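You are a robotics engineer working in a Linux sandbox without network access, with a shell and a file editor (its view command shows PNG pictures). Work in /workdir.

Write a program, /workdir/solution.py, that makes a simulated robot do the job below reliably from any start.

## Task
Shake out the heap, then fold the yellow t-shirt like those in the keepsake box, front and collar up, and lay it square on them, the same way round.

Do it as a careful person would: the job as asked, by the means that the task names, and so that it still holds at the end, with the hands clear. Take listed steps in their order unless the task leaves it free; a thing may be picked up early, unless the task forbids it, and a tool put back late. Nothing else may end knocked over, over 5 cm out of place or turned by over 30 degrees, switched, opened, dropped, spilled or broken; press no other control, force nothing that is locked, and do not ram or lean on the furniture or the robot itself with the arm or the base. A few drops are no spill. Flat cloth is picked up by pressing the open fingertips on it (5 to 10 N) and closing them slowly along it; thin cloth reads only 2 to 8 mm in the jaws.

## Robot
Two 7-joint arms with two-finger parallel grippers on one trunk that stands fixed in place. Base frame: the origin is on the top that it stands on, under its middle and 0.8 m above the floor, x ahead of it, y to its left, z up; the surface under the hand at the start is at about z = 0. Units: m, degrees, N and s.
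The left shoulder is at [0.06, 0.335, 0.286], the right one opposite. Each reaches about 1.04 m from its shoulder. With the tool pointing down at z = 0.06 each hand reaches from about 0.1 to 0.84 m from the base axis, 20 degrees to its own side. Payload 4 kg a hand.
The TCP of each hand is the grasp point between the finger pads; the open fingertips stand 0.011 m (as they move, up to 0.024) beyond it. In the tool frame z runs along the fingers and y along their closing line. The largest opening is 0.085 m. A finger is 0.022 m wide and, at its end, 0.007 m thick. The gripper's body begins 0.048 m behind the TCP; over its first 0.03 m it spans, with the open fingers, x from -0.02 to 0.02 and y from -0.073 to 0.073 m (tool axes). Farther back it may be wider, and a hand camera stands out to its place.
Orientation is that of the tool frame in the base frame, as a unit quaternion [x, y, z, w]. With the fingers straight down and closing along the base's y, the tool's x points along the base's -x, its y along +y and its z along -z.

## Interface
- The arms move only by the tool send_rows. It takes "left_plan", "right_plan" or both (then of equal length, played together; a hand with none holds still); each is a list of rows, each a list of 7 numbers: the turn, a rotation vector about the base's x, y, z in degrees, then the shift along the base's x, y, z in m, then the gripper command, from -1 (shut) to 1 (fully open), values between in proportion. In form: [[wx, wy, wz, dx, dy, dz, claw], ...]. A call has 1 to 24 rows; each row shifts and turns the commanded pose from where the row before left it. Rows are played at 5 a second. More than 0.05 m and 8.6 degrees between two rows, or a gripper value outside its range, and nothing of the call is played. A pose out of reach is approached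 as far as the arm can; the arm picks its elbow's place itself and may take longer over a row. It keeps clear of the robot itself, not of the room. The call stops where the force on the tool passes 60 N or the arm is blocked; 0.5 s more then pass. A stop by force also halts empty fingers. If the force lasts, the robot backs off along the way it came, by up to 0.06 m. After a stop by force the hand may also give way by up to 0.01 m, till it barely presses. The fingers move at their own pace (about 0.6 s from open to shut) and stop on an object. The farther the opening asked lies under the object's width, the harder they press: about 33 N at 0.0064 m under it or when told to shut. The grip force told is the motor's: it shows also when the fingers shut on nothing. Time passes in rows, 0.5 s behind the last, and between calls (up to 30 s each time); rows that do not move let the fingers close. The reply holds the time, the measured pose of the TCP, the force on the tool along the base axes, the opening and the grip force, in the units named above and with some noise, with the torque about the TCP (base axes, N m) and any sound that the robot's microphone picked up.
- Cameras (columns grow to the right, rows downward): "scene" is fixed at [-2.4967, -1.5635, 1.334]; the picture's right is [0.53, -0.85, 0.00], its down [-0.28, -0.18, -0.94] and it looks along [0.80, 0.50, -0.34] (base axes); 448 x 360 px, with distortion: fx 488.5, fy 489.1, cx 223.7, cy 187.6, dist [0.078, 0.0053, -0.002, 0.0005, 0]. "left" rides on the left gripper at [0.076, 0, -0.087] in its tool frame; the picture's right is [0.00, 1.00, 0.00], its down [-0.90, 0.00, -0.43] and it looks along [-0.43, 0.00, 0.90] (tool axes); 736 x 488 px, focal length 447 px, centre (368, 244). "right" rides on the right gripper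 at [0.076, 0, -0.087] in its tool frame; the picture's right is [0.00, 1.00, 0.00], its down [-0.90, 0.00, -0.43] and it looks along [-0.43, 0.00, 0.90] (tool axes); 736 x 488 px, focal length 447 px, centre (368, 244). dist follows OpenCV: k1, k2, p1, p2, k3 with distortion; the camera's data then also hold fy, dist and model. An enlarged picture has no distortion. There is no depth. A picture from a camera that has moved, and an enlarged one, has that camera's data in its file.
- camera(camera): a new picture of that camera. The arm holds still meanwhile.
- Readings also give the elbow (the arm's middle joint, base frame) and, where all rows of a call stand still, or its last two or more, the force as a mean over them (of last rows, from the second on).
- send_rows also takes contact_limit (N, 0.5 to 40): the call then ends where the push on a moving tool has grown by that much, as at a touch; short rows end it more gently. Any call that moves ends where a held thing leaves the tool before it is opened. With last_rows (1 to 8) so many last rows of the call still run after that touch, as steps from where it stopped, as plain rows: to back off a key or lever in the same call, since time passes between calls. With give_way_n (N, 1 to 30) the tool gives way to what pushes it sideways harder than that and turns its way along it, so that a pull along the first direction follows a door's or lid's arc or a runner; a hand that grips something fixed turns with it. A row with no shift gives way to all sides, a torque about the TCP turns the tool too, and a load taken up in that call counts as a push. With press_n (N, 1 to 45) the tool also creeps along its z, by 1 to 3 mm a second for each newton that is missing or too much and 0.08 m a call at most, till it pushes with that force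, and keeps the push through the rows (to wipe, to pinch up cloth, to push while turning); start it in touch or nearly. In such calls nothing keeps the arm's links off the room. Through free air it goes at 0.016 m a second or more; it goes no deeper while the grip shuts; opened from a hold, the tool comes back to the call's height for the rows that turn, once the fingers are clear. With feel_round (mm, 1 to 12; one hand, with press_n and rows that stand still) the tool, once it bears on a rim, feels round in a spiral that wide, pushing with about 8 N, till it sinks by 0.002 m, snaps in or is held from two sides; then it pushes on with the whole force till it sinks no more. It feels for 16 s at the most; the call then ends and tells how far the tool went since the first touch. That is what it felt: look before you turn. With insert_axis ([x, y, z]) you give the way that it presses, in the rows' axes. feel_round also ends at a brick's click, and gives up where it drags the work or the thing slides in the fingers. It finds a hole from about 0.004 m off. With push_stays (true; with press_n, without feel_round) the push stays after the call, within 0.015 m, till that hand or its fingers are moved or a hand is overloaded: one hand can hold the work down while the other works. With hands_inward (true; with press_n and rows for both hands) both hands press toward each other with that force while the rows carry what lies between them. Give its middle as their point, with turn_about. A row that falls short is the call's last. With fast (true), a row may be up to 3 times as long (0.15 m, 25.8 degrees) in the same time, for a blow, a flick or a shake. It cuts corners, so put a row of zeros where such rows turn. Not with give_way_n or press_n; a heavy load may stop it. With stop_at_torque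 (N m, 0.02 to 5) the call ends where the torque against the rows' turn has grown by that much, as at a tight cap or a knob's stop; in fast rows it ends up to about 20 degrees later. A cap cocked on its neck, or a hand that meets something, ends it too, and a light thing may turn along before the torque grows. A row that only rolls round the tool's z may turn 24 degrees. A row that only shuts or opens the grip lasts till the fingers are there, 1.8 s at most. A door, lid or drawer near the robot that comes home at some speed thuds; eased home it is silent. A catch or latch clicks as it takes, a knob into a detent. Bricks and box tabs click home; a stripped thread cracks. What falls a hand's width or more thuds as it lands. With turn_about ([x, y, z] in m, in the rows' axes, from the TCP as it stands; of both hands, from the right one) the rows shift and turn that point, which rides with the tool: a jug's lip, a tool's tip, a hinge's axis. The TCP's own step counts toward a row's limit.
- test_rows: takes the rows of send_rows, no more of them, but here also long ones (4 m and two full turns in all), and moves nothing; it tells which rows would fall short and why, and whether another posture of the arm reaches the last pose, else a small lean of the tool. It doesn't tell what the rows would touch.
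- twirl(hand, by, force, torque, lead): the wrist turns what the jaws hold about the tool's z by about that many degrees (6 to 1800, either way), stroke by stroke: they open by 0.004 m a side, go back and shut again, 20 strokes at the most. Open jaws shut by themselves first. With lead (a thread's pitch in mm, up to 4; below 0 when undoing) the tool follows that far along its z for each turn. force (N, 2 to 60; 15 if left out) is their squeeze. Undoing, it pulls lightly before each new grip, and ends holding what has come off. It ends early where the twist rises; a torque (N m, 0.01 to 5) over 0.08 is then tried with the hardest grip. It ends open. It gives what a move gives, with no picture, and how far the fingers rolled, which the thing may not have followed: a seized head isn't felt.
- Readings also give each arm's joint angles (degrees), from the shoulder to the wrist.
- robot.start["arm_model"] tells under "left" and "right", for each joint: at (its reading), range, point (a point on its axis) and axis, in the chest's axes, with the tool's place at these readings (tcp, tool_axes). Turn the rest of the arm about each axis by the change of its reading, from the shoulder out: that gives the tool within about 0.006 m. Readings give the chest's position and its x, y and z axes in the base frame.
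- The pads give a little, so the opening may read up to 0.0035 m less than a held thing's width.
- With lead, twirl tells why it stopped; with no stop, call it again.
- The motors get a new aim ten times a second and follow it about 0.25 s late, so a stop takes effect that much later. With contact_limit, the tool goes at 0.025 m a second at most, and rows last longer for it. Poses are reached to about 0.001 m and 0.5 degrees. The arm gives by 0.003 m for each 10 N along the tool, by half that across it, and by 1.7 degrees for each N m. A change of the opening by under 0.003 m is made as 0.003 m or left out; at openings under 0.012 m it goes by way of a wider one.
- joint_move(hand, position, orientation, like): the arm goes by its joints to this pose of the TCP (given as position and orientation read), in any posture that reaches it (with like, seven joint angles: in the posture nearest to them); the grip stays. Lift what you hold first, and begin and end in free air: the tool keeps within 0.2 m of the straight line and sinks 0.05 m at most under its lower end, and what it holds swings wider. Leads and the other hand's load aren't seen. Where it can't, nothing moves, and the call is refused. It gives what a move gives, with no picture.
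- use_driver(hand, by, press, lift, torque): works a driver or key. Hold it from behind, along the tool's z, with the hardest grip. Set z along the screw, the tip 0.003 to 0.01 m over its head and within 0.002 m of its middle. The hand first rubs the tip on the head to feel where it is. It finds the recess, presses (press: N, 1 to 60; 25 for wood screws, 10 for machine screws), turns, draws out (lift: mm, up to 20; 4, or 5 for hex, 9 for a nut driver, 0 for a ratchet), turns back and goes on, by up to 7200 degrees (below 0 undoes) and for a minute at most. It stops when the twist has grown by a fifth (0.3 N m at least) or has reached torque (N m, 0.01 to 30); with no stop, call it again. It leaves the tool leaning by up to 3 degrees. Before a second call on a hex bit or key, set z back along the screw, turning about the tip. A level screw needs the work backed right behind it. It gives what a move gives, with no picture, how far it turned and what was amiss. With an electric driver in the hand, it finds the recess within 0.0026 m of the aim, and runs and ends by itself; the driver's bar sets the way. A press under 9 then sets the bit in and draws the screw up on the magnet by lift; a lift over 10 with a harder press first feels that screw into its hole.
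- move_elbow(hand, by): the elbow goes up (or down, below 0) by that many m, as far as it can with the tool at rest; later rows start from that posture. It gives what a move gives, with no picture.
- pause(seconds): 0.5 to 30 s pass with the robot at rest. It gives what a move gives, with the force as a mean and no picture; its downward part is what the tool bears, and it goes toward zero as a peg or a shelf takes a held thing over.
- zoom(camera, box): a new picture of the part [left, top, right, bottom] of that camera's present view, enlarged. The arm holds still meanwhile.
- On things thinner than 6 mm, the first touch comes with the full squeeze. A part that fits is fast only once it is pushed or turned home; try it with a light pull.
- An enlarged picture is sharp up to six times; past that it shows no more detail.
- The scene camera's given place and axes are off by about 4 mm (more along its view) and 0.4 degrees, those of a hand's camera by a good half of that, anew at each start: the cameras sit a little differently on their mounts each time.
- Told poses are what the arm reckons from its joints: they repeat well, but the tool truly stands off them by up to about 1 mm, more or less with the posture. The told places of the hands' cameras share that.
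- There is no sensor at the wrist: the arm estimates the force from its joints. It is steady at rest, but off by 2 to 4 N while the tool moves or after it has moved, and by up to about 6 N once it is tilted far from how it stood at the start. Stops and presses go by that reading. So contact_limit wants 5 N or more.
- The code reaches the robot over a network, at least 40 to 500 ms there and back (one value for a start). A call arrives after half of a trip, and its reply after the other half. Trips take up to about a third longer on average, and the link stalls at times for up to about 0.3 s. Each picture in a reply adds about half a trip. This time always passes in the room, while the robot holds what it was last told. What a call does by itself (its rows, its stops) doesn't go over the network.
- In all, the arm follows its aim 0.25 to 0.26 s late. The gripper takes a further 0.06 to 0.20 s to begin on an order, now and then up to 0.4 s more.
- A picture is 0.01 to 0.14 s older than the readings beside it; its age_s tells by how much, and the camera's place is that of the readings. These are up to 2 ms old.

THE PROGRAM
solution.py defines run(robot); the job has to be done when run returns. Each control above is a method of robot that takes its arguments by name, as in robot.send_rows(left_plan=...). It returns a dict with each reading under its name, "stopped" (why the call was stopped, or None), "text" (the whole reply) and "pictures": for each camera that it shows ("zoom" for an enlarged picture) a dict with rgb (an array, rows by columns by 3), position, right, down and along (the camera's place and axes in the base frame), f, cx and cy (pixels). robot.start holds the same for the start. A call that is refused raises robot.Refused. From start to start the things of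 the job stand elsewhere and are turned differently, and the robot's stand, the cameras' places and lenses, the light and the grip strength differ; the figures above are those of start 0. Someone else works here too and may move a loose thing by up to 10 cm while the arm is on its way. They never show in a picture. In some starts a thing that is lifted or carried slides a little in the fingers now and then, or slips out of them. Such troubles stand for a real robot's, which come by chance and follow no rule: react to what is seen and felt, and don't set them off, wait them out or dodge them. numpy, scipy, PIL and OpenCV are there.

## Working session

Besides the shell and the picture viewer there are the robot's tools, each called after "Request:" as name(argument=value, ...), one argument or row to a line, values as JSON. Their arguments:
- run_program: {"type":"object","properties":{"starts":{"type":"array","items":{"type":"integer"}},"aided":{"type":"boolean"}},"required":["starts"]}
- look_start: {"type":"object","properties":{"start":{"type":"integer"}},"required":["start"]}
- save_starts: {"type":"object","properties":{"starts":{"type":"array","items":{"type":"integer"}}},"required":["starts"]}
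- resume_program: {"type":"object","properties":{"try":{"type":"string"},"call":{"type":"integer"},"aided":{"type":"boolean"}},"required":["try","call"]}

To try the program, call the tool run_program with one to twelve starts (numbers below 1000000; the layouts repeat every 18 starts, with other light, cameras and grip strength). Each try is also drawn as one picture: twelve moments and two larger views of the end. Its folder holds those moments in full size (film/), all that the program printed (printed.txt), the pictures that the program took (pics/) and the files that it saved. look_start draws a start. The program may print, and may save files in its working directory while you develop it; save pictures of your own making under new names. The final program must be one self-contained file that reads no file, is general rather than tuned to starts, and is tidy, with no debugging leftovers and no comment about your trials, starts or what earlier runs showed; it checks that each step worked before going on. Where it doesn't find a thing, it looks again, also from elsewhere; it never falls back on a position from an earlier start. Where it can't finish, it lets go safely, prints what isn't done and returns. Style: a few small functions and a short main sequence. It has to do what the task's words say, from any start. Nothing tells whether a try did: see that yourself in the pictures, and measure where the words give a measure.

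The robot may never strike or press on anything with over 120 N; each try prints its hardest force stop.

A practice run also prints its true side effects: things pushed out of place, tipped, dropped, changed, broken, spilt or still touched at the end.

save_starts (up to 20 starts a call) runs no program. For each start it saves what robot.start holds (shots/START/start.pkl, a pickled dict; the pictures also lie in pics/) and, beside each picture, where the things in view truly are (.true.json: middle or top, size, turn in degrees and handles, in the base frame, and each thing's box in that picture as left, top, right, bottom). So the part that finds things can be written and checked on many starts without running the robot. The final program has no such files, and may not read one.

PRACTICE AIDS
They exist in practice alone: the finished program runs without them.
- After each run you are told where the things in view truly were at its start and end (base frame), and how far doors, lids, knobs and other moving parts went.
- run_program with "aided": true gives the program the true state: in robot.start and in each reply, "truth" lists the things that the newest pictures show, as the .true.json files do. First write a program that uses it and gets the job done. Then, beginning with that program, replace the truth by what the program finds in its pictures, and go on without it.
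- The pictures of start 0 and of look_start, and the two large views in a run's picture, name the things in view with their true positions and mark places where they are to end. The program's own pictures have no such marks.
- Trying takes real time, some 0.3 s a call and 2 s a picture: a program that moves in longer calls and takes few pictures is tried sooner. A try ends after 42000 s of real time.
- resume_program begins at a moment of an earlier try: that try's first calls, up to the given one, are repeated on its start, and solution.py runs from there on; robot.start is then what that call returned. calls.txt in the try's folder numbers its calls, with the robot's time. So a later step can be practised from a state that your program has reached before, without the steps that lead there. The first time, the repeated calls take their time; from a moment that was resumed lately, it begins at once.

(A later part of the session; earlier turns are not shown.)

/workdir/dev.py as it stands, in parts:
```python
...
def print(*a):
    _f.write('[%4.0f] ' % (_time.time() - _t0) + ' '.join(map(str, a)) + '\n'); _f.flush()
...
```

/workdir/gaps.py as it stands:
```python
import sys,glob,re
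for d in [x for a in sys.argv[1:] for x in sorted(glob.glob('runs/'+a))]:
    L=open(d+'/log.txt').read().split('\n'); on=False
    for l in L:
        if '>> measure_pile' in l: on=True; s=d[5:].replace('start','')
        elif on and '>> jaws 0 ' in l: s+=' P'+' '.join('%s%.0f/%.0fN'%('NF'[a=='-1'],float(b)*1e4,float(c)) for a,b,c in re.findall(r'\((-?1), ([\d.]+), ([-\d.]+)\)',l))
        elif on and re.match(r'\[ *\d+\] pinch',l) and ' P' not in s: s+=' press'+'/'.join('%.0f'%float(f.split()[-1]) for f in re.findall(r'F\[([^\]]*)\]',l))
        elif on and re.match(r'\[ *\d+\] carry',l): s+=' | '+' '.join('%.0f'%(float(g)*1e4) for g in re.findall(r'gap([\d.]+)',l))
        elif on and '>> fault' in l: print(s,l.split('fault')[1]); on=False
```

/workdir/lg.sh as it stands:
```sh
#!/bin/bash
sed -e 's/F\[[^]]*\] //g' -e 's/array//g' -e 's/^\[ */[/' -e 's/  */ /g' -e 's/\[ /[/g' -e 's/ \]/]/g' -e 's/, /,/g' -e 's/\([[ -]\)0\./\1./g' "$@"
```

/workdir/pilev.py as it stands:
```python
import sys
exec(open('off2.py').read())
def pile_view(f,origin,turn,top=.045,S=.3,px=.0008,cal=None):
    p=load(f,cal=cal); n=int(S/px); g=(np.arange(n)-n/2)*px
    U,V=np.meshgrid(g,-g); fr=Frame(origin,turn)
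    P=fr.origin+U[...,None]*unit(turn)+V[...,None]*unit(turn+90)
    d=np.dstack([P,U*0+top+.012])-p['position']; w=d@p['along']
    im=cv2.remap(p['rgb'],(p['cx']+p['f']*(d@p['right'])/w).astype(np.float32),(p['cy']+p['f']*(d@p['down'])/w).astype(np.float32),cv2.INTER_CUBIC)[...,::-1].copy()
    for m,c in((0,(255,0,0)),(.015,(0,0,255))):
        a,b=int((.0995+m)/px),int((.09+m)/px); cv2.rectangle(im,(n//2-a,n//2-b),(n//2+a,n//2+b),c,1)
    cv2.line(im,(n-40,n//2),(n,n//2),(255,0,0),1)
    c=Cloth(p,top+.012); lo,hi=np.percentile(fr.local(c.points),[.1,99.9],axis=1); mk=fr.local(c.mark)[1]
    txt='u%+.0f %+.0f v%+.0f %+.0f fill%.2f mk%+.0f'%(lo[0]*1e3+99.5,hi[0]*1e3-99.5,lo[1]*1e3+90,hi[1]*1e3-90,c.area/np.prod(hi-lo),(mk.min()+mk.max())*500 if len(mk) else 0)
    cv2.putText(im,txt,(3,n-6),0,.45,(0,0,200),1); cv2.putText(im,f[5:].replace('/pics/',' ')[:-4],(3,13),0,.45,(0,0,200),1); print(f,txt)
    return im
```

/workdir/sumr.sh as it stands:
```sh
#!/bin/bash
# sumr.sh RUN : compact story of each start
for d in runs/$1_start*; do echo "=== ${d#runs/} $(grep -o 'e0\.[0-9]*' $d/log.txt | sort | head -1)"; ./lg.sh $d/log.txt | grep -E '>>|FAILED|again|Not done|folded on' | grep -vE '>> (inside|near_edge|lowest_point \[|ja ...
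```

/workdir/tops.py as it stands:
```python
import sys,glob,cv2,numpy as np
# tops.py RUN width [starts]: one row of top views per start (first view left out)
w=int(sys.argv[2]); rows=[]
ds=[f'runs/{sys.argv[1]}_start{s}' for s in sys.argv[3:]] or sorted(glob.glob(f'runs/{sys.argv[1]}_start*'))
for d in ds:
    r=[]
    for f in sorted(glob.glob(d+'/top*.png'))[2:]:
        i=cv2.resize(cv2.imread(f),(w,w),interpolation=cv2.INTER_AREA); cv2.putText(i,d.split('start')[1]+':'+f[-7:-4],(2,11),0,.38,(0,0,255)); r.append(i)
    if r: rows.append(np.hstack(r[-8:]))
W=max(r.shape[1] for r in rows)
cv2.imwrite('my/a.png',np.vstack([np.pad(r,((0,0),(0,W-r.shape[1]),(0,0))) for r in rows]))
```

Request:
run_program(
  starts=[216,217,218,221,222,223,224,227,228,230,231,233],
)

```text
start 216: the program ran to its end; ended at 596 s after 324 calls; force stops 0; side effects: none; picture: runs/033_start216/film.png
truly, at the start (base frame, m): small yellow t-shirt middle [0.089, 0.173, 0.023], its own corners (two of the hem, then the upper outer ends) [[0.163, 0.227, 0.002], [0.075, 0.253, 0.015], [0.003, 0.232, 0.011], [0.161, 0.094, 0.001]], the middle of its top edge [-0.023, 0.161, 0.015], 24% lying open; rubber stamp middle [0.42, 0.51, 0.039], turned 90.0 degrees; label printer print key middle [0.484, 0.597, 0.029], slid to -0.0 (shut 0.0, open 0.003); label printer delete key middle [0.538, 0.597, 0.029], slid to -0.0 (shut 0.0, open 0.003); label printer r key middle [0.511, 0.628, 0.029], slid to -0.0 (shut 0.0, open 0.003); hole punch lever middle [0.688, 0.42, 0.114], turned to -0.0 degrees (shut 0.0, open 48.0); loan card middle [0.28, 0.5, 0.001], turned -180.0 degrees; label printer z key middle [0.484, 0.65, 0.029], slid to -0.0 (shut 0.0, open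 0.003); label printer i key middle [0.538, 0.628, 0.029], slid to -0.0 (shut 0.0, open 0.003); label printer q key middle [0.511, 0.65, 0.029], slid to -0.0 (shut 0.0, open 0.003); label printer y key middle [0.484, 0.673, 0.029], slid to -0.0 (shut 0.0, open 0.003); label printer h key middle [0.538, 0.65, 0.029], slid to -0.0 (shut 0.0, open 0.003); tape lid middle [0.605, 0.634, 0.053], turned to -0.0 degrees (shut 0.0, open 105.0); label printer p key middle [0.511, 0.673, 0.029], slid to -0.0 (shut 0.0, open 0.003); ink pad middle [0.32, 0.63, 0.008], turned -90.0 degrees; label printer g key middle [0.538, 0.673, 0.029], slid to -0.0 (shut 0.0, open 0.003)
truly, at the end (base frame, m): small yellow t-shirt middle [0.29, 0.099, 0.025], its own corners (two of the hem, then the upper outer ends) [[0.341, -0.016, 0.009], [0.306, -0.006, 0.01], [0.273, 0.23, 0.01], [0.292, 0.007, 0.008]], the middle of its top edge [0.198, 0.158, 0.009], 30% lying open; booklet middle [0.3, -0.36, 0.003], turned -97.0 degrees; booklet middle [0.3, -0.36, 0.001], turned -86.0 degrees; box tag middle [0.3, -0.51, 0.001], turned -86.0 degrees; sharpener crank middle [0.6, -0.559, 0.122], turned to 0.0 degrees (shut 0.0, open 360.0); loan card middle [0.28, 0.5, 0.001], turned -180.0 degrees; box tag middle [0.3, -0.585, 0.001], turned -95.0 degrees; eyelet press lever middle [0.643, -0.32, 0.13], turned to -0.0 degrees (shut 0.0, open 48.0); pencil sharpener middle [0.6, -0.5, 0.063], turned -90.0 degrees; shavings drawer middle [0.564, -0.5, 0.028], slid to 0.0 (shut 0.0, open 0.052); staple strip middle [0.46, -0.24, 0.003], turned 90.0 degrees; rubber stamp middle [0.42, 0.51, 0.039], turned 90.0 degrees; staple strip middle [0.49, -0.24, 0.003], turned 90.0 degrees; folded blue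 t-shirt middle [0.076, 0.517, 0.034], turned -90.0 degrees; drawing pencil middle [0.42, -0.669, 0.004], turned 90.0 degrees; folded pink t-shirt middle [0.071, 0.51, 0.014], turned -93.0 degrees
truly, parts that move: label printer print key slides from 0 (shut) to 3 (open) mm: -0 at the start, -0 to -0 on the way, -0 at the end; label printer delete key slides from 0 (shut) to 3 (open) mm: -0 at the start, -0 to -0 on the way, -0 at the end; label printer r key slides from 0 (shut) to 3 (open) mm: -0 at the start, -0 to -0 on the way, -0 at the end; hole punch lever turns from 0 (shut) to 48 (open) degrees: -0 at the start, -0 to -0 on the way, -0 at the end; label printer z key slides from 0 (shut) to 3 (open) mm: -0 at the start, -0 to -0 on the way, -0 at the end; label printer i key slides from 0 (shut) to 3 (open) mm: -0 at the start, -0 to -0 on the way, -0 at the end; label printer q key slides from 0 (shut) to 3 (open) mm: -0 at the start, -0 to -0 on the way, -0 at the end; label printer y key slides from 0 (shut) to 3 (open) mm: -0 at the start, -0 to -0 on the way, -0 at the end

start 217: the program ran to its end; ended at 289 s after 119 calls; force stops 0; side effects: none; picture: runs/033_start217/film.png
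truly, at the start (base frame, m): small yellow t-shirt middle [0.011, -0.164, 0.023], its own corners (two of the hem, then the upper outer ends) [[-0.065, -0.214, 0.002], [0.021, -0.244, 0.015], [0.094, -0.226, 0.011], [-0.058, -0.082, 0.001]], the middle of its top edge [0.123, -0.157, 0.015], 24% lying open
truly, at the end (base frame, m): small yellow t-shirt middle [0.024, -0.522, 0.058], its own corners (two of the hem, then the upper outer ends) [[-0.073, -0.55, 0.046], [-0.053, -0.515, 0.055], [0.013, -0.556, 0.059], [0.012, -0.509, 0.046]], the middle of its top edge [-0.07, -0.513, 0.059], 27% lying open; folded blue t-shirt middle [0.018, -0.525, 0.034], turned 89.0 degrees; folded pink t-shirt middle [0.024, -0.518, 0.014], turned 88.0 degrees; keepsake box middle [0.022, -0.52, 0.012], turned 90.0 degrees; embossing press lever middle [-0.576, -0.16, 0.118], turned to -0.0 degrees (shut 0.0, open 48.0); loan card middle [-0.18, -0.5, 0.001], turned 0.0 degrees; embossing press middle [-0.548, -0.16, 0.036], turned 90.0 degrees; lease middle [0.05, -0.83, 0.0], its own corners [[-0.055, -0.978, 0.0], [0.155, -0.979, 0.0], [0.155, -0.682, 0.0], [-0.055, -0.681, 0.0]], 100% lying open; ink pad middle [-0.22, -0.63, 0.008], turned 90.0 degrees
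truly, parts that move: embossing press lever turns from 0 (shut) to 48 (open) degrees: -0 at the start, -0 to -0 on the way, -0 at the end; hole punch lever turns from 0 (shut) to 48 (open) degrees: -0 at the start, -0 to -0 on the way, -0 at the end; label printer print key slides from 0 (shut) to 3 (open) mm: -0 at the start, -0 to -0 on the way, -0 at the end; label printer delete key slides from 0 (shut) to 3 (open) mm: -0 at the start, -0 to -0 on the way, -0 at the end; tape lid turns from 0 (shut) to 105 (open) degrees: -0 at the start, -0 to -0 on the way, -0 at the end; booklet stapler lever turns from 0 (shut) to 48 (open) degrees: -0 at the start, -0 to -0 on the way, -0 at the end; label printer i key slides from 0 (shut) to 3 (open) mm: -0 at the start, -0 to -0 on the way, -0 at the end; label printer r key slides from 0 (shut) to 3 (open) mm: -0 at the start, -0 to -0 on the way, -0 at the end

start 218: the program ran to its end; ended at 328 s after 119 calls; force stops 0; side effects: none; picture: runs/033_start218/film.png
truly, at the start (base frame, m): small yellow t-shirt middle [-0.03, -0.184, 0.023], its own corners (two of the hem, then the upper outer ends) [[-0.116, -0.215, 0.002], [-0.039, -0.264, 0.015], [0.036, -0.264, 0.011], [-0.078, -0.088, 0.001]], the middle of its top edge [0.08, -0.204, 0.015], 24% lying open
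truly, at the end (base frame, m): small yellow t-shirt middle [0.034, -0.521, 0.062], its own corners (two of the hem, then the upper outer ends) [[-0.033, -0.5, 0.046], [-0.037, -0.47, 0.054], [0.034, -0.56, 0.076], [0.019, -0.543, 0.052]], the middle of its top edge [-0.061, -0.521, 0.057], 24% lying open; folded blue t-shirt middle [0.02, -0.524, 0.034], turned 91.0 degrees; folded pink t-shirt middle [0.025, -0.517, 0.014], turned 88.0 degrees; keepsake box middle [0.022, -0.52, 0.012], turned 90.0 degrees; embossing press lever middle [-0.576, -0.16, 0.118], turned to -0.0 degrees (shut 0.0, open 48.0); lease middle [0.05, -0.83, 0.0], its own corners [[-0.055, -0.978, 0.0], [0.155, -0.979, 0.0], [0.155, -0.682, 0.0], [-0.055, -0.681, 0.0]], 100% lying open; embossing press middle [-0.548, -0.16, 0.036], turned 90.0 degrees; loan card middle [-0.18, -0.5, 0.001], turned 0.0 degrees
truly, parts that move: embossing press lever turns from 0 (shut) to 48 (open) degrees: -0 at the start, -0 to -0 on the way, -0 at the end; hole punch lever turns from 0 (shut) to 48 (open) degrees: -0 at the start, -0 to -0 on the way, -0 at the end; eyelet press lever turns from 0 (shut) to 48 (open) degrees: -0 at the start, -0 to -0 on the way, -0 at the end; shavings drawer slides from 0 (shut) to 52 (open) mm: 0 at the start, 0 to 0 on the way, 0 at the end; sharpener crank turns from 0 (shut) to 360 (open) degrees: 0 at the start, 0 to 0 on the way, 0 at the end; booklet stapler lever turns from 0 (shut) to 48 (open) degrees: -0 at the start, -0 to -0 on the way, -0 at the end; label printer delete key slides from 0 (shut) to 3 (open) mm: -0 at the start, -0 to -0 on the way, -0 at the end; label printer print key slides from 0 (shut) to 3 (open) mm: -0 at the start, -0 to -0 on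 the way, -0 at the end

start 221: the program ran to its end; ended at 300 s after 112 calls; force stops 0; side effects: none; picture: runs/033_start221/film.png
truly, at the start (base frame, m): small yellow t-shirt middle [0.103, 0.176, 0.023], its own corners (two of the hem, then the upper outer ends) [[0.186, 0.213, 0.002], [0.105, 0.256, 0.015], [0.03, 0.251, 0.011], [0.157, 0.083, 0.001]], the middle of its top edge [-0.009, 0.187, 0.015], 24% lying open; label printer print key middle [0.484, 0.597, 0.029], slid to -0.0 (shut 0.0, open 0.003); label printer z key middle [0.484, 0.651, 0.029], slid to -0.0 (shut 0.0, open 0.003); label printer r key middle [0.511, 0.628, 0.029], slid to -0.0 (shut 0.0, open 0.003); label printer y key middle [0.484, 0.673, 0.029], slid to -0.0 (shut 0.0, open 0.003); label printer q key middle [0.511, 0.651, 0.029], slid to -0.0 (shut 0.0, open 0.003); label printer p key middle [0.511, 0.673, 0.029], slid to -0.0 (shut 0.0, open 0.003); label printer x key middle [0.484, 0.696, 0.029], slid to -0.0 (shut 0.0, open 0.003); label printer delete key middle [0.538, 0.597, 0.029], slid to -0.0 (shut 0.0, open 0.003); label printer i key middle [0.538, 0.628, 0.029], slid to -0.0 (shut 0.0, open 0.003); label printer h key middle [0.538, 0.651, 0.029], slid to -0.0 (shut 0.0, open 0.003); rubber stamp middle [0.42, 0.51, 0.039], turned 90.0 degrees; label printer o key middle [0.511, 0.696, 0.029], slid to -0.0 (shut 0.0, open 0.003); label printer w key middle [0.484, 0.718, 0.029], slid to -0.0 (shut 0.0, open 0.003); label printer g key middle [0.538, 0.673, 0.029], slid to -0.0 (shut 0.0, open 0.003); tape lid middle [0.605, 0.634, 0.053], turned to -0.0 degrees (shut 0.0, open 105.0)
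truly, at the end (base frame, m): small yellow t-shirt middle [0.075, 0.53, 0.06], its own corners (two of the hem, then the upper outer ends) [[0.166, 0.527, 0.046], [0.138, 0.486, 0.054], [0.067, 0.564, 0.074], [0.093, 0.563, 0.046]], the middle of its top edge [0.162, 0.517, 0.058], 26% lying open; folded blue t-shirt middle [0.083, 0.526, 0.034], turned -91.0 degrees; folded pink t-shirt middle [0.076, 0.518, 0.014], turned -93.0 degrees; keepsake box middle [0.078, 0.52, 0.012], turned -90.0 degrees; embossing press lever middle [0.676, 0.16, 0.118], turned to -0.0 degrees (shut 0.0, open 48.0); embossing press middle [0.647, 0.16, 0.036], turned -90.0 degrees; lease middle [0.05, 0.83, 0.0], its own corners [[0.155, 0.979, 0.0], [-0.055, 0.978, 0.0], [-0.055, 0.681, 0.0], [0.155, 0.682, 0.0]], 100% lying open; loan card middle [0.28, 0.5, 0.001], turned -180.0 degrees; booklet stapler lever middle [0.67, -0.08, 0.102], turned to -0.0 degrees (shut 0.0, open 48.0)
truly, parts that move: label printer print key slides from 0 (shut) to 3 (open) mm: -0 at the start, -0 to -0 on the way, -0 at the end; label printer z key slides from 0 (shut) to 3 (open) mm: -0 at the start, -0 to -0 on the way, -0 at the end; label printer r key slides from 0 (shut) to 3 (open) mm: -0 at the start, -0 to -0 on the way, -0 at the end; label printer y key slides from 0 (shut) to 3 (open) mm: -0 at the start, -0 to -0 on the way, -0 at the end; label printer q key slides from 0 (shut) to 3 (open) mm: -0 at the start, -0 to -0 on the way, -0 at the end; label printer p key slides from 0 (shut) to 3 (open) mm: -0 at the start, -0 to -0 on the way, -0 at the end; label printer x key slides from 0 (shut) to 3 (open) mm: -0 at the start, -0 to -0 on the way, -0 at the end; label printer delete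 key slides from 0 (shut) to 3 (open) mm: -0 at the start, -0 to -0 on the way, -0 at the end

start 222: the program ran to its end; ended at 266 s after 113 calls; force stops 0; side effects: none; picture: runs/033_start222/film.png
truly, at the start (base frame, m): small yellow t-shirt middle [0.072, 0.167, 0.023], its own corners (two of the hem, then the upper outer ends) [[0.163, 0.173, 0.002], [0.103, 0.242, 0.015], [0.031, 0.263, 0.011], [0.092, 0.062, 0.001]], the middle of its top edge [-0.029, 0.217, 0.015], 24% lying open; label printer print key middle [0.484, 0.597, 0.029], slid to -0.0 (shut 0.0, open 0.003); label printer z key middle [0.484, 0.65, 0.029], slid to -0.0 (shut 0.0, open 0.003); rubber stamp middle [0.42, 0.51, 0.039], turned 90.0 degrees; label printer y key middle [0.484, 0.673, 0.029], slid to -0.0 (shut 0.0, open 0.003); label printer r key middle [0.511, 0.628, 0.029], slid to -0.0 (shut 0.0, open 0.003); label printer q key middle [0.511, 0.65, 0.029], slid to -0.0 (shut 0.0, open 0.003); label printer x key middle [0.484, 0.695, 0.029], slid to -0.0 (shut 0.0, open 0.003); label printer p key middle [0.511, 0.673, 0.029], slid to -0.0 (shut 0.0, open 0.003); label printer delete key middle [0.538, 0.597, 0.029], slid to -0.0 (shut 0.0, open 0.003); label printer i key middle [0.538, 0.628, 0.029], slid to -0.0 (shut 0.0, open 0.003); label printer w key middle [0.484, 0.718, 0.029], slid to -0.0 (shut 0.0, open 0.003); label printer o key middle [0.511, 0.695, 0.029], slid to -0.0 (shut 0.0, open 0.003); label printer h key middle [0.538, 0.65, 0.029], slid to -0.0 (shut 0.0, open 0.003); label printer g key middle [0.538, 0.673, 0.029], slid to -0.0 (shut 0.0, open 0.003); label printer n key middle [0.511, 0.718, 0.029], slid to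 -0.0 (shut 0.0, open 0.003)
truly, at the end (base frame, m): small yellow t-shirt middle [0.065, 0.517, 0.059], its own corners (two of the hem, then the upper outer ends) [[0.132, 0.514, 0.046], [0.137, 0.5, 0.055], [0.075, 0.557, 0.066], [0.079, 0.523, 0.055]], the middle of its top edge [0.164, 0.507, 0.047], 28% lying open; folded blue t-shirt middle [0.076, 0.517, 0.034], turned -90.0 degrees; folded pink t-shirt middle [0.07, 0.51, 0.014], turned -93.0 degrees; keepsake box middle [0.072, 0.512, 0.012], turned -89.0 degrees; embossing press lever middle [0.676, 0.16, 0.118], turned to -0.0 degrees (shut 0.0, open 48.0); embossing press middle [0.648, 0.16, 0.036], turned -90.0 degrees; loan card middle [0.28, 0.5, 0.001], turned -180.0 degrees; lease middle [0.05, 0.83, 0.0], its own corners [[0.155, 0.979, 0.0], [-0.055, 0.979, 0.0], [-0.055, 0.682, 0.0], [0.155, 0.682, 0.0]], 100% lying open; booklet stapler lever middle [0.67, -0.08, 0.102], turned to -0.0 degrees (shut 0.0, open 48.0)
truly, parts that move: label printer print key slides from 0 (shut) to 3 (open) mm: -0 at the start, -0 to -0 on the way, -0 at the end; label printer z key slides from 0 (shut) to 3 (open) mm: -0 at the start, -0 to -0 on the way, -0 at the end; label printer y key slides from 0 (shut) to 3 (open) mm: -0 at the start, -0 to -0 on the way, -0 at the end; label printer r key slides from 0 (shut) to 3 (open) mm: -0 at the start, -0 to -0 on the way, -0 at the end; label printer q key slides from 0 (shut) to 3 (open) mm: -0 at the start, -0 to -0 on the way, -0 at the end; label printer x key slides from 0 (shut) to 3 (open) mm: -0 at the start, -0 to -0 on the way, -0 at the end; label printer p key slides from 0 (shut) to 3 (open) mm: -0 at the start, -0 to -0 on the way, -0 at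 the end; label printer delete key slides from 0 (shut) to 3 (open) mm: -0 at the start, -0 to -0 on the way, -0 at the end

start 223: the program ran to its end; ended at 309 s after 119 calls; force stops 0; side effects: none; picture: runs/033_start223/film.png
truly, at the start (base frame, m): small yellow t-shirt middle [-0.018, -0.174, 0.023], its own corners (two of the hem, then the upper outer ends) [[-0.108, -0.187, 0.002], [-0.042, -0.251, 0.015], [0.031, -0.266, 0.011], [-0.046, -0.07, 0.001]], the middle of its top edge [0.087, -0.215, 0.015], 24% lying open
truly, at the end (base frame, m): small yellow t-shirt middle [0.029, -0.53, 0.059], its own corners (two of the hem, then the upper outer ends) [[-0.045, -0.529, 0.046], [-0.068, -0.505, 0.053], [0.018, -0.561, 0.057], [0.021, -0.543, 0.046]], the middle of its top edge [-0.066, -0.511, 0.059], 27% lying open; folded blue t-shirt middle [0.017, -0.526, 0.034], turned 87.0 degrees; folded pink t-shirt middle [0.025, -0.519, 0.014], turned 88.0 degrees; keepsake box middle [0.022, -0.52, 0.012], turned 90.0 degrees; lease middle [0.05, -0.83, 0.0], its own corners [[-0.055, -0.978, 0.0], [0.155, -0.979, 0.0], [0.155, -0.682, 0.0], [-0.055, -0.681, 0.0]], 100% lying open; loan card middle [-0.18, -0.5, 0.001], turned 0.0 degrees; embossing press middle [-0.548, -0.16, 0.036], turned 90.0 degrees; ink pad middle [-0.22, -0.63, 0.008], turned 90.0 degrees
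truly, parts that move: embossing press lever turns from 0 (shut) to 48 (open) degrees: -0 at the start, -0 to -0 on the way, -0 at the end; hole punch lever turns from 0 (shut) to 48 (open) degrees: -0 at the start, -0 to -0 on the way, -0 at the end; booklet stapler lever turns from 0 (shut) to 48 (open) degrees: -0 at the start, -0 to -0 on the way, -0 at the end; eyelet press lever turns from 0 (shut) to 48 (open) degrees: -0 at the start, -0 to -0 on the way, -0 at the end; shavings drawer slides from 0 (shut) to 52 (open) mm: 0 at the start, 0 to 0 on the way, 0 at the end; sharpener crank turns from 0 (shut) to 360 (open) degrees: 0 at the start, 0 to 0 on the way, 0 at the end; tape lid turns from 0 (shut) to 105 (open) degrees: -0 at the start, -0 to -0 on the way, -0 at the end; label printer delete key slides from 0 (shut) to 3 (open) mm: -0 at the start, -0 to -0 on the way, -0 at the end

start 224: the program ran to its end; ended at 289 s after 113 calls; force stops 0; side effects: none; picture: runs/033_start224/film.png
truly, at the start (base frame, m): small yellow t-shirt middle [0.123, 0.156, 0.023], its own corners (two of the hem, then the upper outer ends) [[0.211, 0.179, 0.002], [0.138, 0.235, 0.015], [0.063, 0.241, 0.011], [0.163, 0.056, 0.001]], the middle of its top edge [0.014, 0.184, 0.015], 24% lying open; label printer print key middle [0.484, 0.597, 0.029], slid to -0.0 (shut 0.0, open 0.003); label printer r key middle [0.511, 0.628, 0.029], slid to -0.0 (shut 0.0, open 0.003); label printer z key middle [0.484, 0.65, 0.029], slid to -0.0 (shut 0.0, open 0.003); label printer q key middle [0.511, 0.65, 0.029], slid to -0.0 (shut 0.0, open 0.003); label printer delete key middle [0.538, 0.597, 0.029], slid to -0.0 (shut 0.0, open 0.003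); label printer y key middle [0.484, 0.673, 0.029], slid to -0.0 (shut 0.0, open 0.003); label printer i key middle [0.538, 0.628, 0.029], slid to -0.0 (shut 0.0, open 0.003); label printer p key middle [0.511, 0.673, 0.029], slid to -0.0 (shut 0.0, open 0.003); label printer h key middle [0.538, 0.65, 0.029], slid to -0.0 (shut 0.0, open 0.003); tape lid middle [0.605, 0.634, 0.053], turned to -0.0 degrees (shut 0.0, open 105.0); label printer x key middle [0.484, 0.695, 0.029], slid to -0.0 (shut 0.0, open 0.003); label printer g key middle [0.538, 0.673, 0.029], slid to -0.0 (shut 0.0, open 0.003); label printer o key middle [0.511, 0.695, 0.029], slid to -0.0 (shut 0.0, open 0.003); rubber stamp middle [0.42, 0.51, 0.039], turned 90.0 degrees; label printer w key middle [0.484, 0.718, 0.029], slid to -0.0 (shut 0.0, open 0.003)
truly, at the end (base frame, m): small yellow t-shirt middle [0.066, 0.528, 0.058], its own corners (two of the hem, then the upper outer ends) [[0.148, 0.559, 0.046], [0.143, 0.513, 0.055], [0.07, 0.558, 0.057], [0.083, 0.51, 0.046]], the middle of its top edge [0.164, 0.522, 0.052], 28% lying open; folded blue t-shirt middle [0.079, 0.526, 0.034], turned -89.0 degrees; folded pink t-shirt middle [0.075, 0.519, 0.014], turned -91.0 degrees; keepsake box middle [0.078, 0.52, 0.012], turned -90.0 degrees; embossing press lever middle [0.676, 0.16, 0.118], turned to -0.0 degrees (shut 0.0, open 48.0); embossing press middle [0.648, 0.16, 0.036], turned -90.0 degrees; lease middle [0.05, 0.83, 0.0], its own corners [[0.155, 0.979, 0.0], [-0.055, 0.979, 0.0], [-0.055, 0.682, 0.0], [0.155, 0.682, 0.0]], 100% lying open; loan card middle [0.28, 0.5, 0.001], turned -180.0 degrees; booklet stapler lever middle [0.67, -0.08, 0.102], turned to -0.0 degrees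 (shut 0.0, open 48.0)
truly, parts that move: label printer print key slides from 0 (shut) to 3 (open) mm: -0 at the start, -0 to -0 on the way, -0 at the end; label printer r key slides from 0 (shut) to 3 (open) mm: -0 at the start, -0 to -0 on the way, -0 at the end; label printer z key slides from 0 (shut) to 3 (open) mm: -0 at the start, -0 to -0 on the way, -0 at the end; label printer q key slides from 0 (shut) to 3 (open) mm: -0 at the start, -0 to -0 on the way, -0 at the end; label printer delete key slides from 0 (shut) to 3 (open) mm: -0 at the start, -0 to -0 on the way, -0 at the end; label printer y key slides from 0 (shut) to 3 (open) mm: -0 at the start, -0 to -0 on the way, -0 at the end; label printer i key slides from 0 (shut) to 3 (open) mm: -0 at the start, -0 to -0 on the way, -0 at the end; label printer p key slides from 0 (shut) to 3 (open) mm: -0 at the start, -0 to -0 on the way, -0 at the end

start 227: the program ran to its end; ended at 289 s after 119 calls; force stops 0; side effects: none; picture: runs/033_start227/film.png
truly, at the start (base frame, m): small yellow t-shirt middle [-0.037, -0.163, 0.023], its own corners (two of the hem, then the upper outer ends) [[-0.114, -0.21, 0.002], [-0.029, -0.243, 0.015], [0.044, -0.229, 0.011], [-0.102, -0.078, 0.001]], the middle of its top edge [0.076, -0.16, 0.015], 24% lying open
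truly, at the end (base frame, m): small yellow t-shirt middle [0.022, -0.528, 0.059], its own corners (two of the hem, then the upper outer ends) [[-0.081, -0.56, 0.046], [-0.042, -0.523, 0.046], [-0.005, -0.568, 0.066], [0.026, -0.531, 0.053]], the middle of its top edge [-0.061, -0.522, 0.053], 26% lying open; folded blue t-shirt middle [0.017, -0.525, 0.034], turned 88.0 degrees; folded pink t-shirt middle [0.023, -0.519, 0.014], turned 86.0 degrees; keepsake box middle [0.022, -0.52, 0.012], turned 90.0 degrees; embossing press lever middle [-0.576, -0.16, 0.118], turned to -0.0 degrees (shut 0.0, open 48.0); loan card middle [-0.18, -0.5, 0.001], turned 0.0 degrees; lease middle [0.05, -0.83, 0.0], its own corners [[-0.055, -0.979, 0.0], [0.155, -0.979, 0.0], [0.155, -0.682, 0.0], [-0.055, -0.682, 0.0]], 100% lying open; embossing press middle [-0.548, -0.16, 0.036], turned 90.0 degrees; ink pad middle [-0.22, -0.63, 0.008], turned 90.0 degrees
truly, parts that move: embossing press lever turns from 0 (shut) to 48 (open) degrees: -0 at the start, -0 to -0 on the way, -0 at the end; hole punch lever turns from 0 (shut) to 48 (open) degrees: -0 at the start, -0 to -0 on the way, -0 at the end; label printer print key slides from 0 (shut) to 3 (open) mm: -0 at the start, -0 to -0 on the way, -0 at the end; label printer delete key slides from 0 (shut) to 3 (open) mm: -0 at the start, -0 to -0 on the way, -0 at the end; label printer r key slides from 0 (shut) to 3 (open) mm: -0 at the start, -0 to -0 on the way, -0 at the end; label printer z key slides from 0 (shut) to 3 (open) mm: -0 at the start, -0 to -0 on the way, -0 at the end; label printer i key slides from 0 (shut) to 3 (open) mm: -0 at the start, -0 to -0 on the way, -0 at the end; label printer q key slides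 from 0 (shut) to 3 (open) mm: -0 at the start, -0 to -0 on the way, -0 at the end

start 228: the program ran to its end; ended at 297 s after 113 calls; force stops 0; side effects: none; picture: runs/033_start228/film.png
truly, at the start (base frame, m): small yellow t-shirt middle [0.106, 0.168, 0.023], its own corners (two of the hem, then the upper outer ends) [[0.186, 0.211, 0.002], [0.102, 0.248, 0.015], [0.028, 0.237, 0.011], [0.168, 0.08, 0.001]], the middle of its top edge [-0.006, 0.171, 0.015], 24% lying open; rubber stamp middle [0.42, 0.51, 0.039], turned 90.0 degrees; label printer print key middle [0.484, 0.597, 0.029], slid to -0.0 (shut 0.0, open 0.003); label printer delete key middle [0.538, 0.597, 0.029], slid to -0.0 (shut 0.0, open 0.003); label printer r key middle [0.511, 0.628, 0.029], slid to -0.0 (shut 0.0, open 0.003); label printer z key middle [0.484, 0.651, 0.029], slid to -0.0 (shut 0.0, open 0.003); label printer i key middle [0.538, 0.628, 0.029], slid to -0.0 (shut 0.0, open 0.003); label printer q key middle [0.511, 0.651, 0.029], slid to -0.0 (shut 0.0, open 0.003); label printer y key middle [0.484, 0.673, 0.029], slid to -0.0 (shut 0.0, open 0.003); label printer h key middle [0.538, 0.651, 0.029], slid to -0.0 (shut 0.0, open 0.003); tape lid middle [0.605, 0.634, 0.053], turned to -0.0 degrees (shut 0.0, open 105.0); label printer p key middle [0.511, 0.673, 0.029], slid to -0.0 (shut 0.0, open 0.003); hole punch lever middle [0.688, 0.42, 0.114], turned to -0.0 degrees (shut 0.0, open 48.0); label printer x key middle [0.484, 0.696, 0.029], slid to -0.0 (shut 0.0, open 0.003); label printer g key middle [0.538, 0.673, 0.029], slid to -0.0 (shut 0.0, open 0.003); label printer o key middle [0.511, 0.696, 0.029], slid to -0.0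 (shut 0.0, open 0.003)
truly, at the end (base frame, m): small yellow t-shirt middle [0.072, 0.527, 0.059], its own corners (two of the hem, then the upper outer ends) [[0.166, 0.554, 0.047], [0.157, 0.52, 0.054], [0.091, 0.562, 0.06], [0.074, 0.522, 0.046]], the middle of its top edge [0.164, 0.523, 0.059], 26% lying open; folded blue t-shirt middle [0.081, 0.525, 0.034], turned -91.0 degrees; folded pink t-shirt middle [0.076, 0.518, 0.014], turned -93.0 degrees; keepsake box middle [0.078, 0.52, 0.012], turned -90.0 degrees; embossing press lever middle [0.676, 0.16, 0.118], turned to -0.0 degrees (shut 0.0, open 48.0); embossing press middle [0.647, 0.16, 0.036], turned -90.0 degrees; lease middle [0.05, 0.83, 0.0], its own corners [[0.155, 0.979, 0.0], [-0.055, 0.978, 0.0], [-0.055, 0.681, 0.0], [0.155, 0.682, 0.0]], 100% lying open; loan card middle [0.28, 0.5, 0.001], turned -180.0 degrees; booklet stapler lever middle [0.67, -0.08, 0.102], turned to -0.0 degrees (shut 0.0, open 48.0)
truly, parts that move: label printer print key slides from 0 (shut) to 3 (open) mm: -0 at the start, -0 to -0 on the way, -0 at the end; label printer delete key slides from 0 (shut) to 3 (open) mm: -0 at the start, -0 to -0 on the way, -0 at the end; label printer r key slides from 0 (shut) to 3 (open) mm: -0 at the start, -0 to -0 on the way, -0 at the end; label printer z key slides from 0 (shut) to 3 (open) mm: -0 at the start, -0 to -0 on the way, -0 at the end; label printer i key slides from 0 (shut) to 3 (open) mm: -0 at the start, -0 to -0 on the way, -0 at the end; label printer q key slides from 0 (shut) to 3 (open) mm: -0 at the start, -0 to -0 on the way, -0 at the end; label printer y key slides from 0 (shut) to 3 (open) mm: -0 at the start, -0 to -0 on the way, -0 at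 the end; label printer h key slides from 0 (shut) to 3 (open) mm: -0 at the start, -0 to -0 on the way, -0 at the end

start 230: the program ran to its end; ended at 315 s after 119 calls; force stops 0; side effects: none; picture: runs/033_start230/film.png
truly, at the start (base frame, m): small yellow t-shirt middle [0.054, -0.177, 0.023], its own corners (two of the hem, then the upper outer ends) [[-0.032, -0.209, 0.002], [0.046, -0.257, 0.015], [0.121, -0.257, 0.011], [0.006, -0.081, 0.001]], the middle of its top edge [0.165, -0.196, 0.015], 24% lying open
truly, at the end (base frame, m): small yellow t-shirt middle [0.025, -0.577, 0.059], its own corners (two of the hem, then the upper outer ends) [[-0.064, -0.587, 0.046], [-0.056, -0.547, 0.054], [-0.002, -0.616, 0.058], [0.005, -0.561, 0.046]], the middle of its top edge [-0.069, -0.572, 0.058], 28% lying open; folded blue t-shirt middle [0.016, -0.574, 0.034], turned 89.0 degrees; folded pink t-shirt middle [0.023, -0.567, 0.014], turned 87.0 degrees; keepsake box middle [0.022, -0.57, 0.012], turned 90.0 degrees; embossing press lever middle [-0.576, -0.21, 0.118], turned to -0.0 degrees (shut 0.0, open 48.0); lease middle [0.05, -0.88, 0.0], its own corners [[-0.055, -1.029, 0.0], [0.155, -1.029, 0.0], [0.155, -0.732, 0.0], [-0.055, -0.732, 0.0]], 100% lying open; loan card middle [-0.18, -0.55, 0.001], turned 0.0 degrees; booklet stapler lever middle [-0.57, 0.03, 0.102], turned to -0.0 degrees (shut 0.0, open 48.0); embossing press middle [-0.548, -0.21, 0.036], turned 90.0 degrees
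truly, parts that move: embossing press lever turns from 0 (shut) to 48 (open) degrees: -0 at the start, -0 to -0 on the way, -0 at the end; booklet stapler lever turns from 0 (shut) to 48 (open) degrees: -0 at the start, -0 to -0 on the way, -0 at the end; hole punch lever turns from 0 (shut) to 48 (open) degrees: -0 at the start, -0 to -0 on the way, -0 at the end; eyelet press lever turns from 0 (shut) to 48 (open) degrees: -0 at the start, -0 to -0 on the way, -0 at the end; sharpener crank turns from 0 (shut) to 360 (open) degrees: 0 at the start, 0 to 0 on the way, 0 at the end; shavings drawer slides from 0 (shut) to 52 (open) mm: 0 at the start, 0 to 0 on the way, 0 at the end; label printer print key slides from 0 (shut) to 3 (open) mm: -0 at the start, -0 to -0 on the way, -0 at the end; label printer delete key slides from 0 (shut) to 3 (open) mm: -0 at the start, -0 to -0 on the way, -0 at the end

start 231: the program ran to its end; ended at 288 s after 119 calls; force stops 0; side effects: none; picture: runs/033_start231/film.png
truly, at the start (base frame, m): small yellow t-shirt middle [0.041, -0.176, 0.023], its own corners (two of the hem, then the upper outer ends) [[-0.041, -0.215, 0.002], [0.041, -0.256, 0.015], [0.116, -0.249, 0.011], [-0.016, -0.085, 0.001]], the middle of its top edge [0.154, -0.184, 0.015], 24% lying open
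truly, at the end (base frame, m): small yellow t-shirt middle [0.026, -0.52, 0.059], its own corners (two of the hem, then the upper outer ends) [[-0.059, -0.513, 0.046], [-0.042, -0.47, 0.046], [0.022, -0.551, 0.062], [0.001, -0.506, 0.046]], the middle of its top edge [-0.064, -0.519, 0.054], 26% lying open; folded blue t-shirt middle [0.019, -0.525, 0.034], turned 90.0 degrees; folded pink t-shirt middle [0.024, -0.518, 0.014], turned 87.0 degrees; keepsake box middle [0.022, -0.52, 0.012], turned 90.0 degrees; embossing press lever middle [-0.576, -0.16, 0.118], turned to -0.0 degrees (shut 0.0, open 48.0); loan card middle [-0.18, -0.5, 0.001], turned 0.0 degrees; embossing press middle [-0.548, -0.16, 0.036], turned 90.0 degrees; lease middle [0.05, -0.83, 0.0], its own corners [[-0.055, -0.978, 0.0], [0.155, -0.979, 0.0], [0.155, -0.682, 0.0], [-0.055, -0.681, 0.0]], 100% lying open
truly, parts that move: embossing press lever turns from 0 (shut) to 48 (open) degrees: -0 at the start, -0 to -0 on the way, -0 at the end; hole punch lever turns from 0 (shut) to 48 (open) degrees: -0 at the start, -0 to -0 on the way, -0 at the end; booklet stapler lever turns from 0 (shut) to 48 (open) degrees: -0 at the start, -0 to -0 on the way, -0 at the end; label printer print key slides from 0 (shut) to 3 (open) mm: -0 at the start, -0 to -0 on the way, -0 at the end; label printer delete key slides from 0 (shut) to 3 (open) mm: -0 at the start, -0 to -0 on the way, -0 at the end; tape lid turns from 0 (shut) to 105 (open) degrees: -0 at the start, -0 to -0 on the way, -0 at the end; label printer i key slides from 0 (shut) to 3 (open) mm: -0 at the start, -0 to -0 on the way, -0 at the end; label printer r key slides from 0 (shut) to 3 (open) mm: -0 at the start, -0 to -0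 on the way, -0 at the end

start 233: the program ran to its end; ended at 263 s after 112 calls; force stops 0; side effects: none; picture: runs/033_start233/film.png
truly, at the start (base frame, m): small yellow t-shirt middle [0.126, 0.149, 0.023], its own corners (two of the hem, then the upper outer ends) [[0.215, 0.133, 0.002], [0.174, 0.214, 0.015], [0.109, 0.252, 0.011], [0.118, 0.042, 0.001]], the middle of its top edge [0.04, 0.222, 0.015], 24% lying open; rubber stamp middle [0.42, 0.51, 0.039], turned 90.0 degrees; label printer print key middle [0.484, 0.597, 0.029], slid to -0.0 (shut 0.0, open 0.003); loan card middle [0.28, 0.5, 0.001], turned -180.0 degrees; label printer delete key middle [0.538, 0.597, 0.029], slid to -0.0 (shut 0.0, open 0.003); label printer r key middle [0.511, 0.628, 0.029], slid to -0.0 (shut 0.0, open 0.003); label printer z key middle [0.484, 0.651, 0.029], slid to -0.0 (shut 0.0, open 0.003); label printer i key middle [0.538, 0.628, 0.029], slid to -0.0 (shut 0.0, open 0.003); ink pad middle [0.32, 0.63, 0.008], turned -90.0 degrees; hole punch lever middle [0.688, 0.42, 0.114], turned to -0.0 degrees (shut 0.0, open 48.0); label printer q key middle [0.511, 0.651, 0.029], slid to -0.0 (shut 0.0, open 0.003); label printer y key middle [0.484, 0.673, 0.029], slid to -0.0 (shut 0.0, open 0.003); label printer h key middle [0.538, 0.651, 0.029], slid to -0.0 (shut 0.0, open 0.003); label printer p key middle [0.511, 0.673, 0.029], slid to -0.0 (shut 0.0, open 0.003); tape lid middle [0.605, 0.634, 0.053], turned to -0.0 degrees (shut 0.0, open 105.0); label printer x key middle [0.484, 0.696, 0.029], slid to -0.0 (shut 0.0, open 0.003)
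truly, at the end (base frame, m): small yellow t-shirt middle [0.075, 0.524, 0.058], its own corners (two of the hem, then the upper outer ends) [[0.137, 0.525, 0.046], [0.151, 0.496, 0.048], [0.082, 0.552, 0.058], [0.106, 0.512, 0.046]], the middle of its top edge [0.173, 0.514, 0.046], 28% lying open; folded blue t-shirt middle [0.083, 0.525, 0.034], turned -91.0 degrees; folded pink t-shirt middle [0.077, 0.518, 0.014], turned -93.0 degrees; keepsake box middle [0.078, 0.52, 0.012], turned -90.0 degrees; embossing press lever middle [0.676, 0.16, 0.118], turned to -0.0 degrees (shut 0.0, open 48.0); embossing press middle [0.647, 0.16, 0.036], turned -90.0 degrees; loan card middle [0.28, 0.5, 0.001], turned -180.0 degrees; lease middle [0.05, 0.83, 0.0], its own corners [[0.155, 0.979, 0.0], [-0.055, 0.978, 0.0], [-0.055, 0.681, 0.0], [0.155, 0.682, 0.0]], 100% lying open; booklet stapler lever middle [0.67, -0.08, 0.102], turned to -0.0 degrees (shut 0.0, open 48.0)
truly, parts that move: label printer print key slides from 0 (shut) to 3 (open) mm: -0 at the start, -0 to -0 on the way, -0 at the end; label printer delete key slides from 0 (shut) to 3 (open) mm: -0 at the start, -0 to -0 on the way, -0 at the end; label printer r key slides from 0 (shut) to 3 (open) mm: -0 at the start, -0 to -0 on the way, -0 at the end; label printer z key slides from 0 (shut) to 3 (open) mm: -0 at the start, -0 to -0 on the way, -0 at the end; label printer i key slides from 0 (shut) to 3 (open) mm: -0 at the start, -0 to -0 on the way, -0 at the end; hole punch lever turns from 0 (shut) to 48 (open) degrees: -0 at the start, -0 to -0 on the way, -0 at the end; label printer q key slides from 0 (shut) to 3 (open) mm: -0 at the start, -0 to -0 on the way, -0 at the end; label printer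 y key slides from 0 (shut) to 3 (open) mm: -0 at the start, -0 to -0 on the way, -0 at the end
```

```bash
cd /workdir; python3 gaps.py '033*' | cut -c1-200; python3 lays.py '033*'
```

```text
033_217 press14/8 PN68/13N F64/6N | 64 64 | 64 64 | 64 64 | 64 64 | 64 59 | 64 48 | 64 48  None
033_218 press14/8 PN68/14N F82/8N | 65 75 | 65 75 | 65 75 | 65 75 | 65 71 | 65 68 | 68 68  None
033_221 press13/11 PN64/9N F77/9N | 53 73 | 53 73 | 53 73 | 53 73 | 53 68 | 53 64 | 53 64  it is creased
033_222 press11/9 PN76/12N F73/8N | 73 64 | 73 64 | 73 64 | 73 64 | 73 53 | 73 48 | 73 48  None
033_223 press14/9 PN76/13N F71/8N | 76 69 | 76 69 | 76 69 | 76 64 | 76 60 | 71 60 | 76 64  it is not square on the pile
033_224 press12/10 PN84/10N F75/7N | 72 72 | 72 72 | 72 72 | 72 72 | 72 69 | 72 69 | 75 63  it is creased
033_227 press11/8 PN75/11N F73/8N | 73 68 | 73 68 | 73 68 | 73 68 | 73 68 | 73 65 | 75 68  None
033_228 press11/8 PN68/13N F68/7N | 64 64 | 64 64 | 64 64 | 64 64 | 64 60 | 64 60 | 68 60  None
033_230 press12/8 PN68/13N F72/7N | 68 68 | 68 68 | 68 68 | 68 68 | 68 65 | 68 65 | 68 65  None
033_231 press14/8 PN79/12N F67/6N | 76 67 | 76 67 | 76 67 | 76 65 | 76 65 | 76 65 | 76 60  None
033_233 press12/8 PN64/11N F64/7N | 60 60 | 60 60 | 60 60 | 60 60 | 60 52 | 60 52 | 64 52  None
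runs/033_start217/pics/151_right.png u+7 +4 v-2 -6 fill0.93 mk-2
    +v [83, 83, 83, 80] -v [-86, -87, -92] rough 0.05 None
runs/033_start218/pics/152_right.png u-6 -3 v+2 -16 fill0.89 mk-9
    +v [61, 65, 72, 69] -v [-83, -85, -88] rough 0.06 None
runs/033_start221/pics/143_left.png u+2 -0 v+4 +5 fill0.90 mk-2
    +v [77, 83, 87, 95] -v [-76, -82, -86] rough 0.20 it is creased
runs/033_start222/pics/144_left.png u-1 +3 v+4 -1 fill0.92 mk-1
    +v [75, 86, 88, 85] -v [-82, -82, -86] rough 0.06 None
runs/033_start223/pics/152_right.png u-5 +19 v+7 +5 fill0.84 mk-9
    +v [89, 94, 91, 84] -v [-73, -79, -84] rough 0.10 it is not square on the pile
runs/033_start224/pics/145_left.png u-2 -6 v+3 +8 fill0.93 mk+4
    +v [93, 97, 95, 94] -v [-85, -83, -87] rough 0.15 it is creased
runs/033_start227/pics/151_right.png u+4 +2 v+5 +1 fill0.90 mk-4
    +v [84, 92, 88, 82] -v [-72, -81, -86] rough 0.04 None
runs/033_start228/pics/144_left.png u+4 -2 v+3 -5 fill0.93 mk+3
    +v [83, 85, 85, 84] -v [-77, -82, -88] rough 0.06 None
runs/033_start230/pics/152_right.png u+0 -1 v+1 +3 fill0.90 mk-1
    +v [74, 84, 89, 94] -v [-77, -82, -89] rough 0.06 None
runs/033_start231/pics/152_right.png u+3 -0 v-2 -11 fill0.93 mk+6
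    +v [75, 76, 78, 78] -v [-81, -86, -92] rough 0.05 None
runs/033_start233/pics/142_left.png u-3 +6 v+2 -2 fill0.92 mk-2
    +v [76, 83, 87, 88] -v [-80, -84, -88] rough 0.05 None
```

View /workdir/my/a.png

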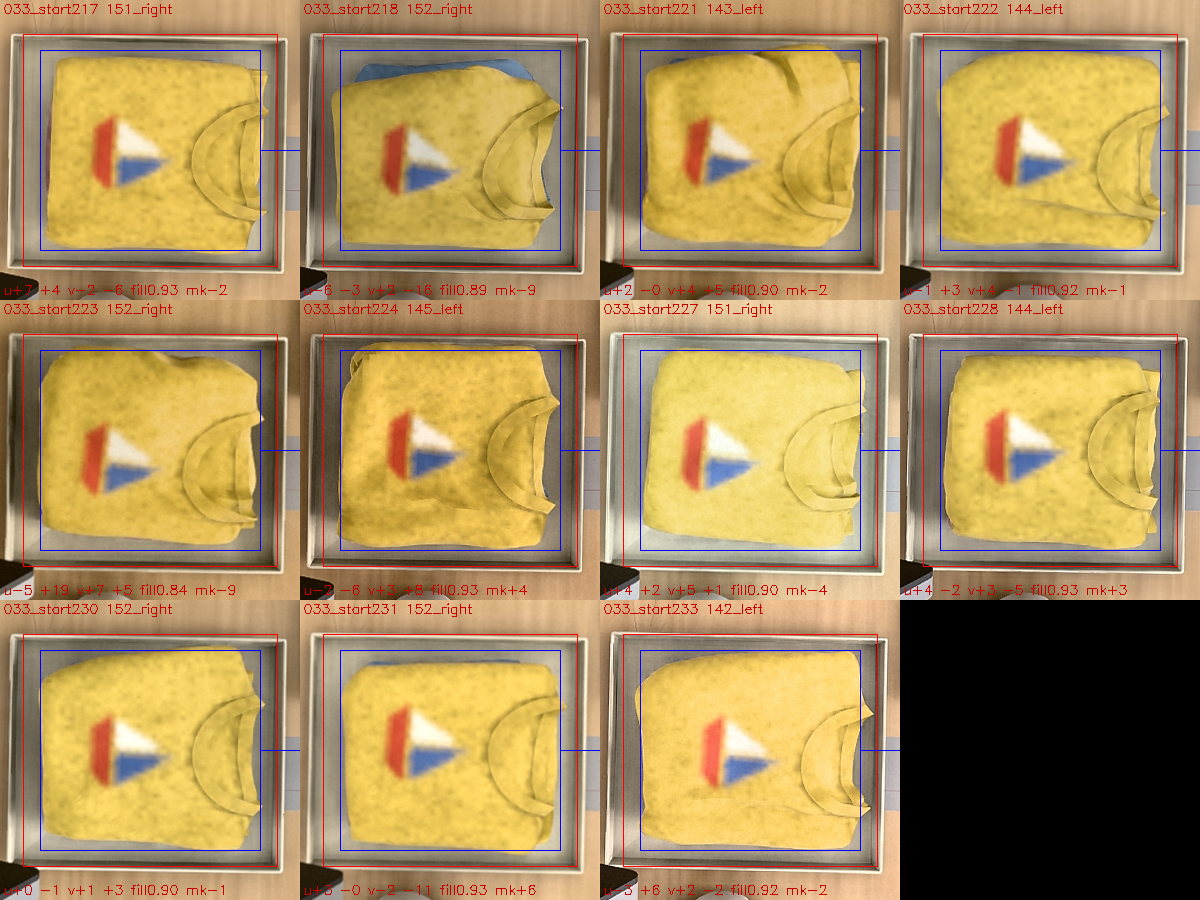

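```bash
cd /workdir && ls runs/033_start218 runs/033_start218/film | tr '\n' ' '; python3 -c "
import cv2;print(cv2.imread('runs/033_start218/film.png').shape)"; ./sumr.sh 033 | grep -A1 -E "start(216|218)" | cut -c1-2500; python3 tops.py 033 160 216
```

```text
runs/033_start218: calls.txt film film.png log.txt pics printed.txt solution.py top0064.png top0077.png top0154.png top0195.png top0231.png top0274.png top0327.png  runs/033_start218/film: 00_0s.png 01_19s.png 02_42s.png 03_65s.png 04_83s.png 05_109s.png 06_140s.png 07_169s.png 08_203s.png 09_239s.png 10_288s.png 11_328s.png (1000, 1280, 3)
=== 033_start216 e0.30
[.0084] [.0029] span .204 [.0025] span .282 [.0] [.0015] span .326 [.0025] span .394 [.0068,.0051] hem None [.0036] [.004] span .316 [.0167] span .252 [.0025] span .336 [.0072,.004] hem None [.008] [.0025] span .224 lowest_point None lowest_point None lowest_point None Trying again,because the lowest end of the shirt was not caught hem None [.0036] [.0021] span .360 [.0181] span .359 [.0] [.0032] span .332 [.004] span .299 [.0025] span .307 [.0036] span .287 Trying again,because the shirt stayed tangled Not done: the yellow t-shirt is not neatly folded on the pile,because it would not lie flat and fold neatly. 
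--
=== 033_start218 e0.24
[.0085] [.0031] span .267 [.0027] span .374 [.0037,.0041] hem [.087 .074 .218 .293 .282 .] [.0044,.0068] hem [.064 .066 -4.112 .273 .377 .] lies_flat True [.0031,.0041] pile [-.023 .527 .997 .172 .19 .042] [.0068,.0082] roughness .06388410877473065 fault None The yellow t-shirt lies folded on the pile. 
```

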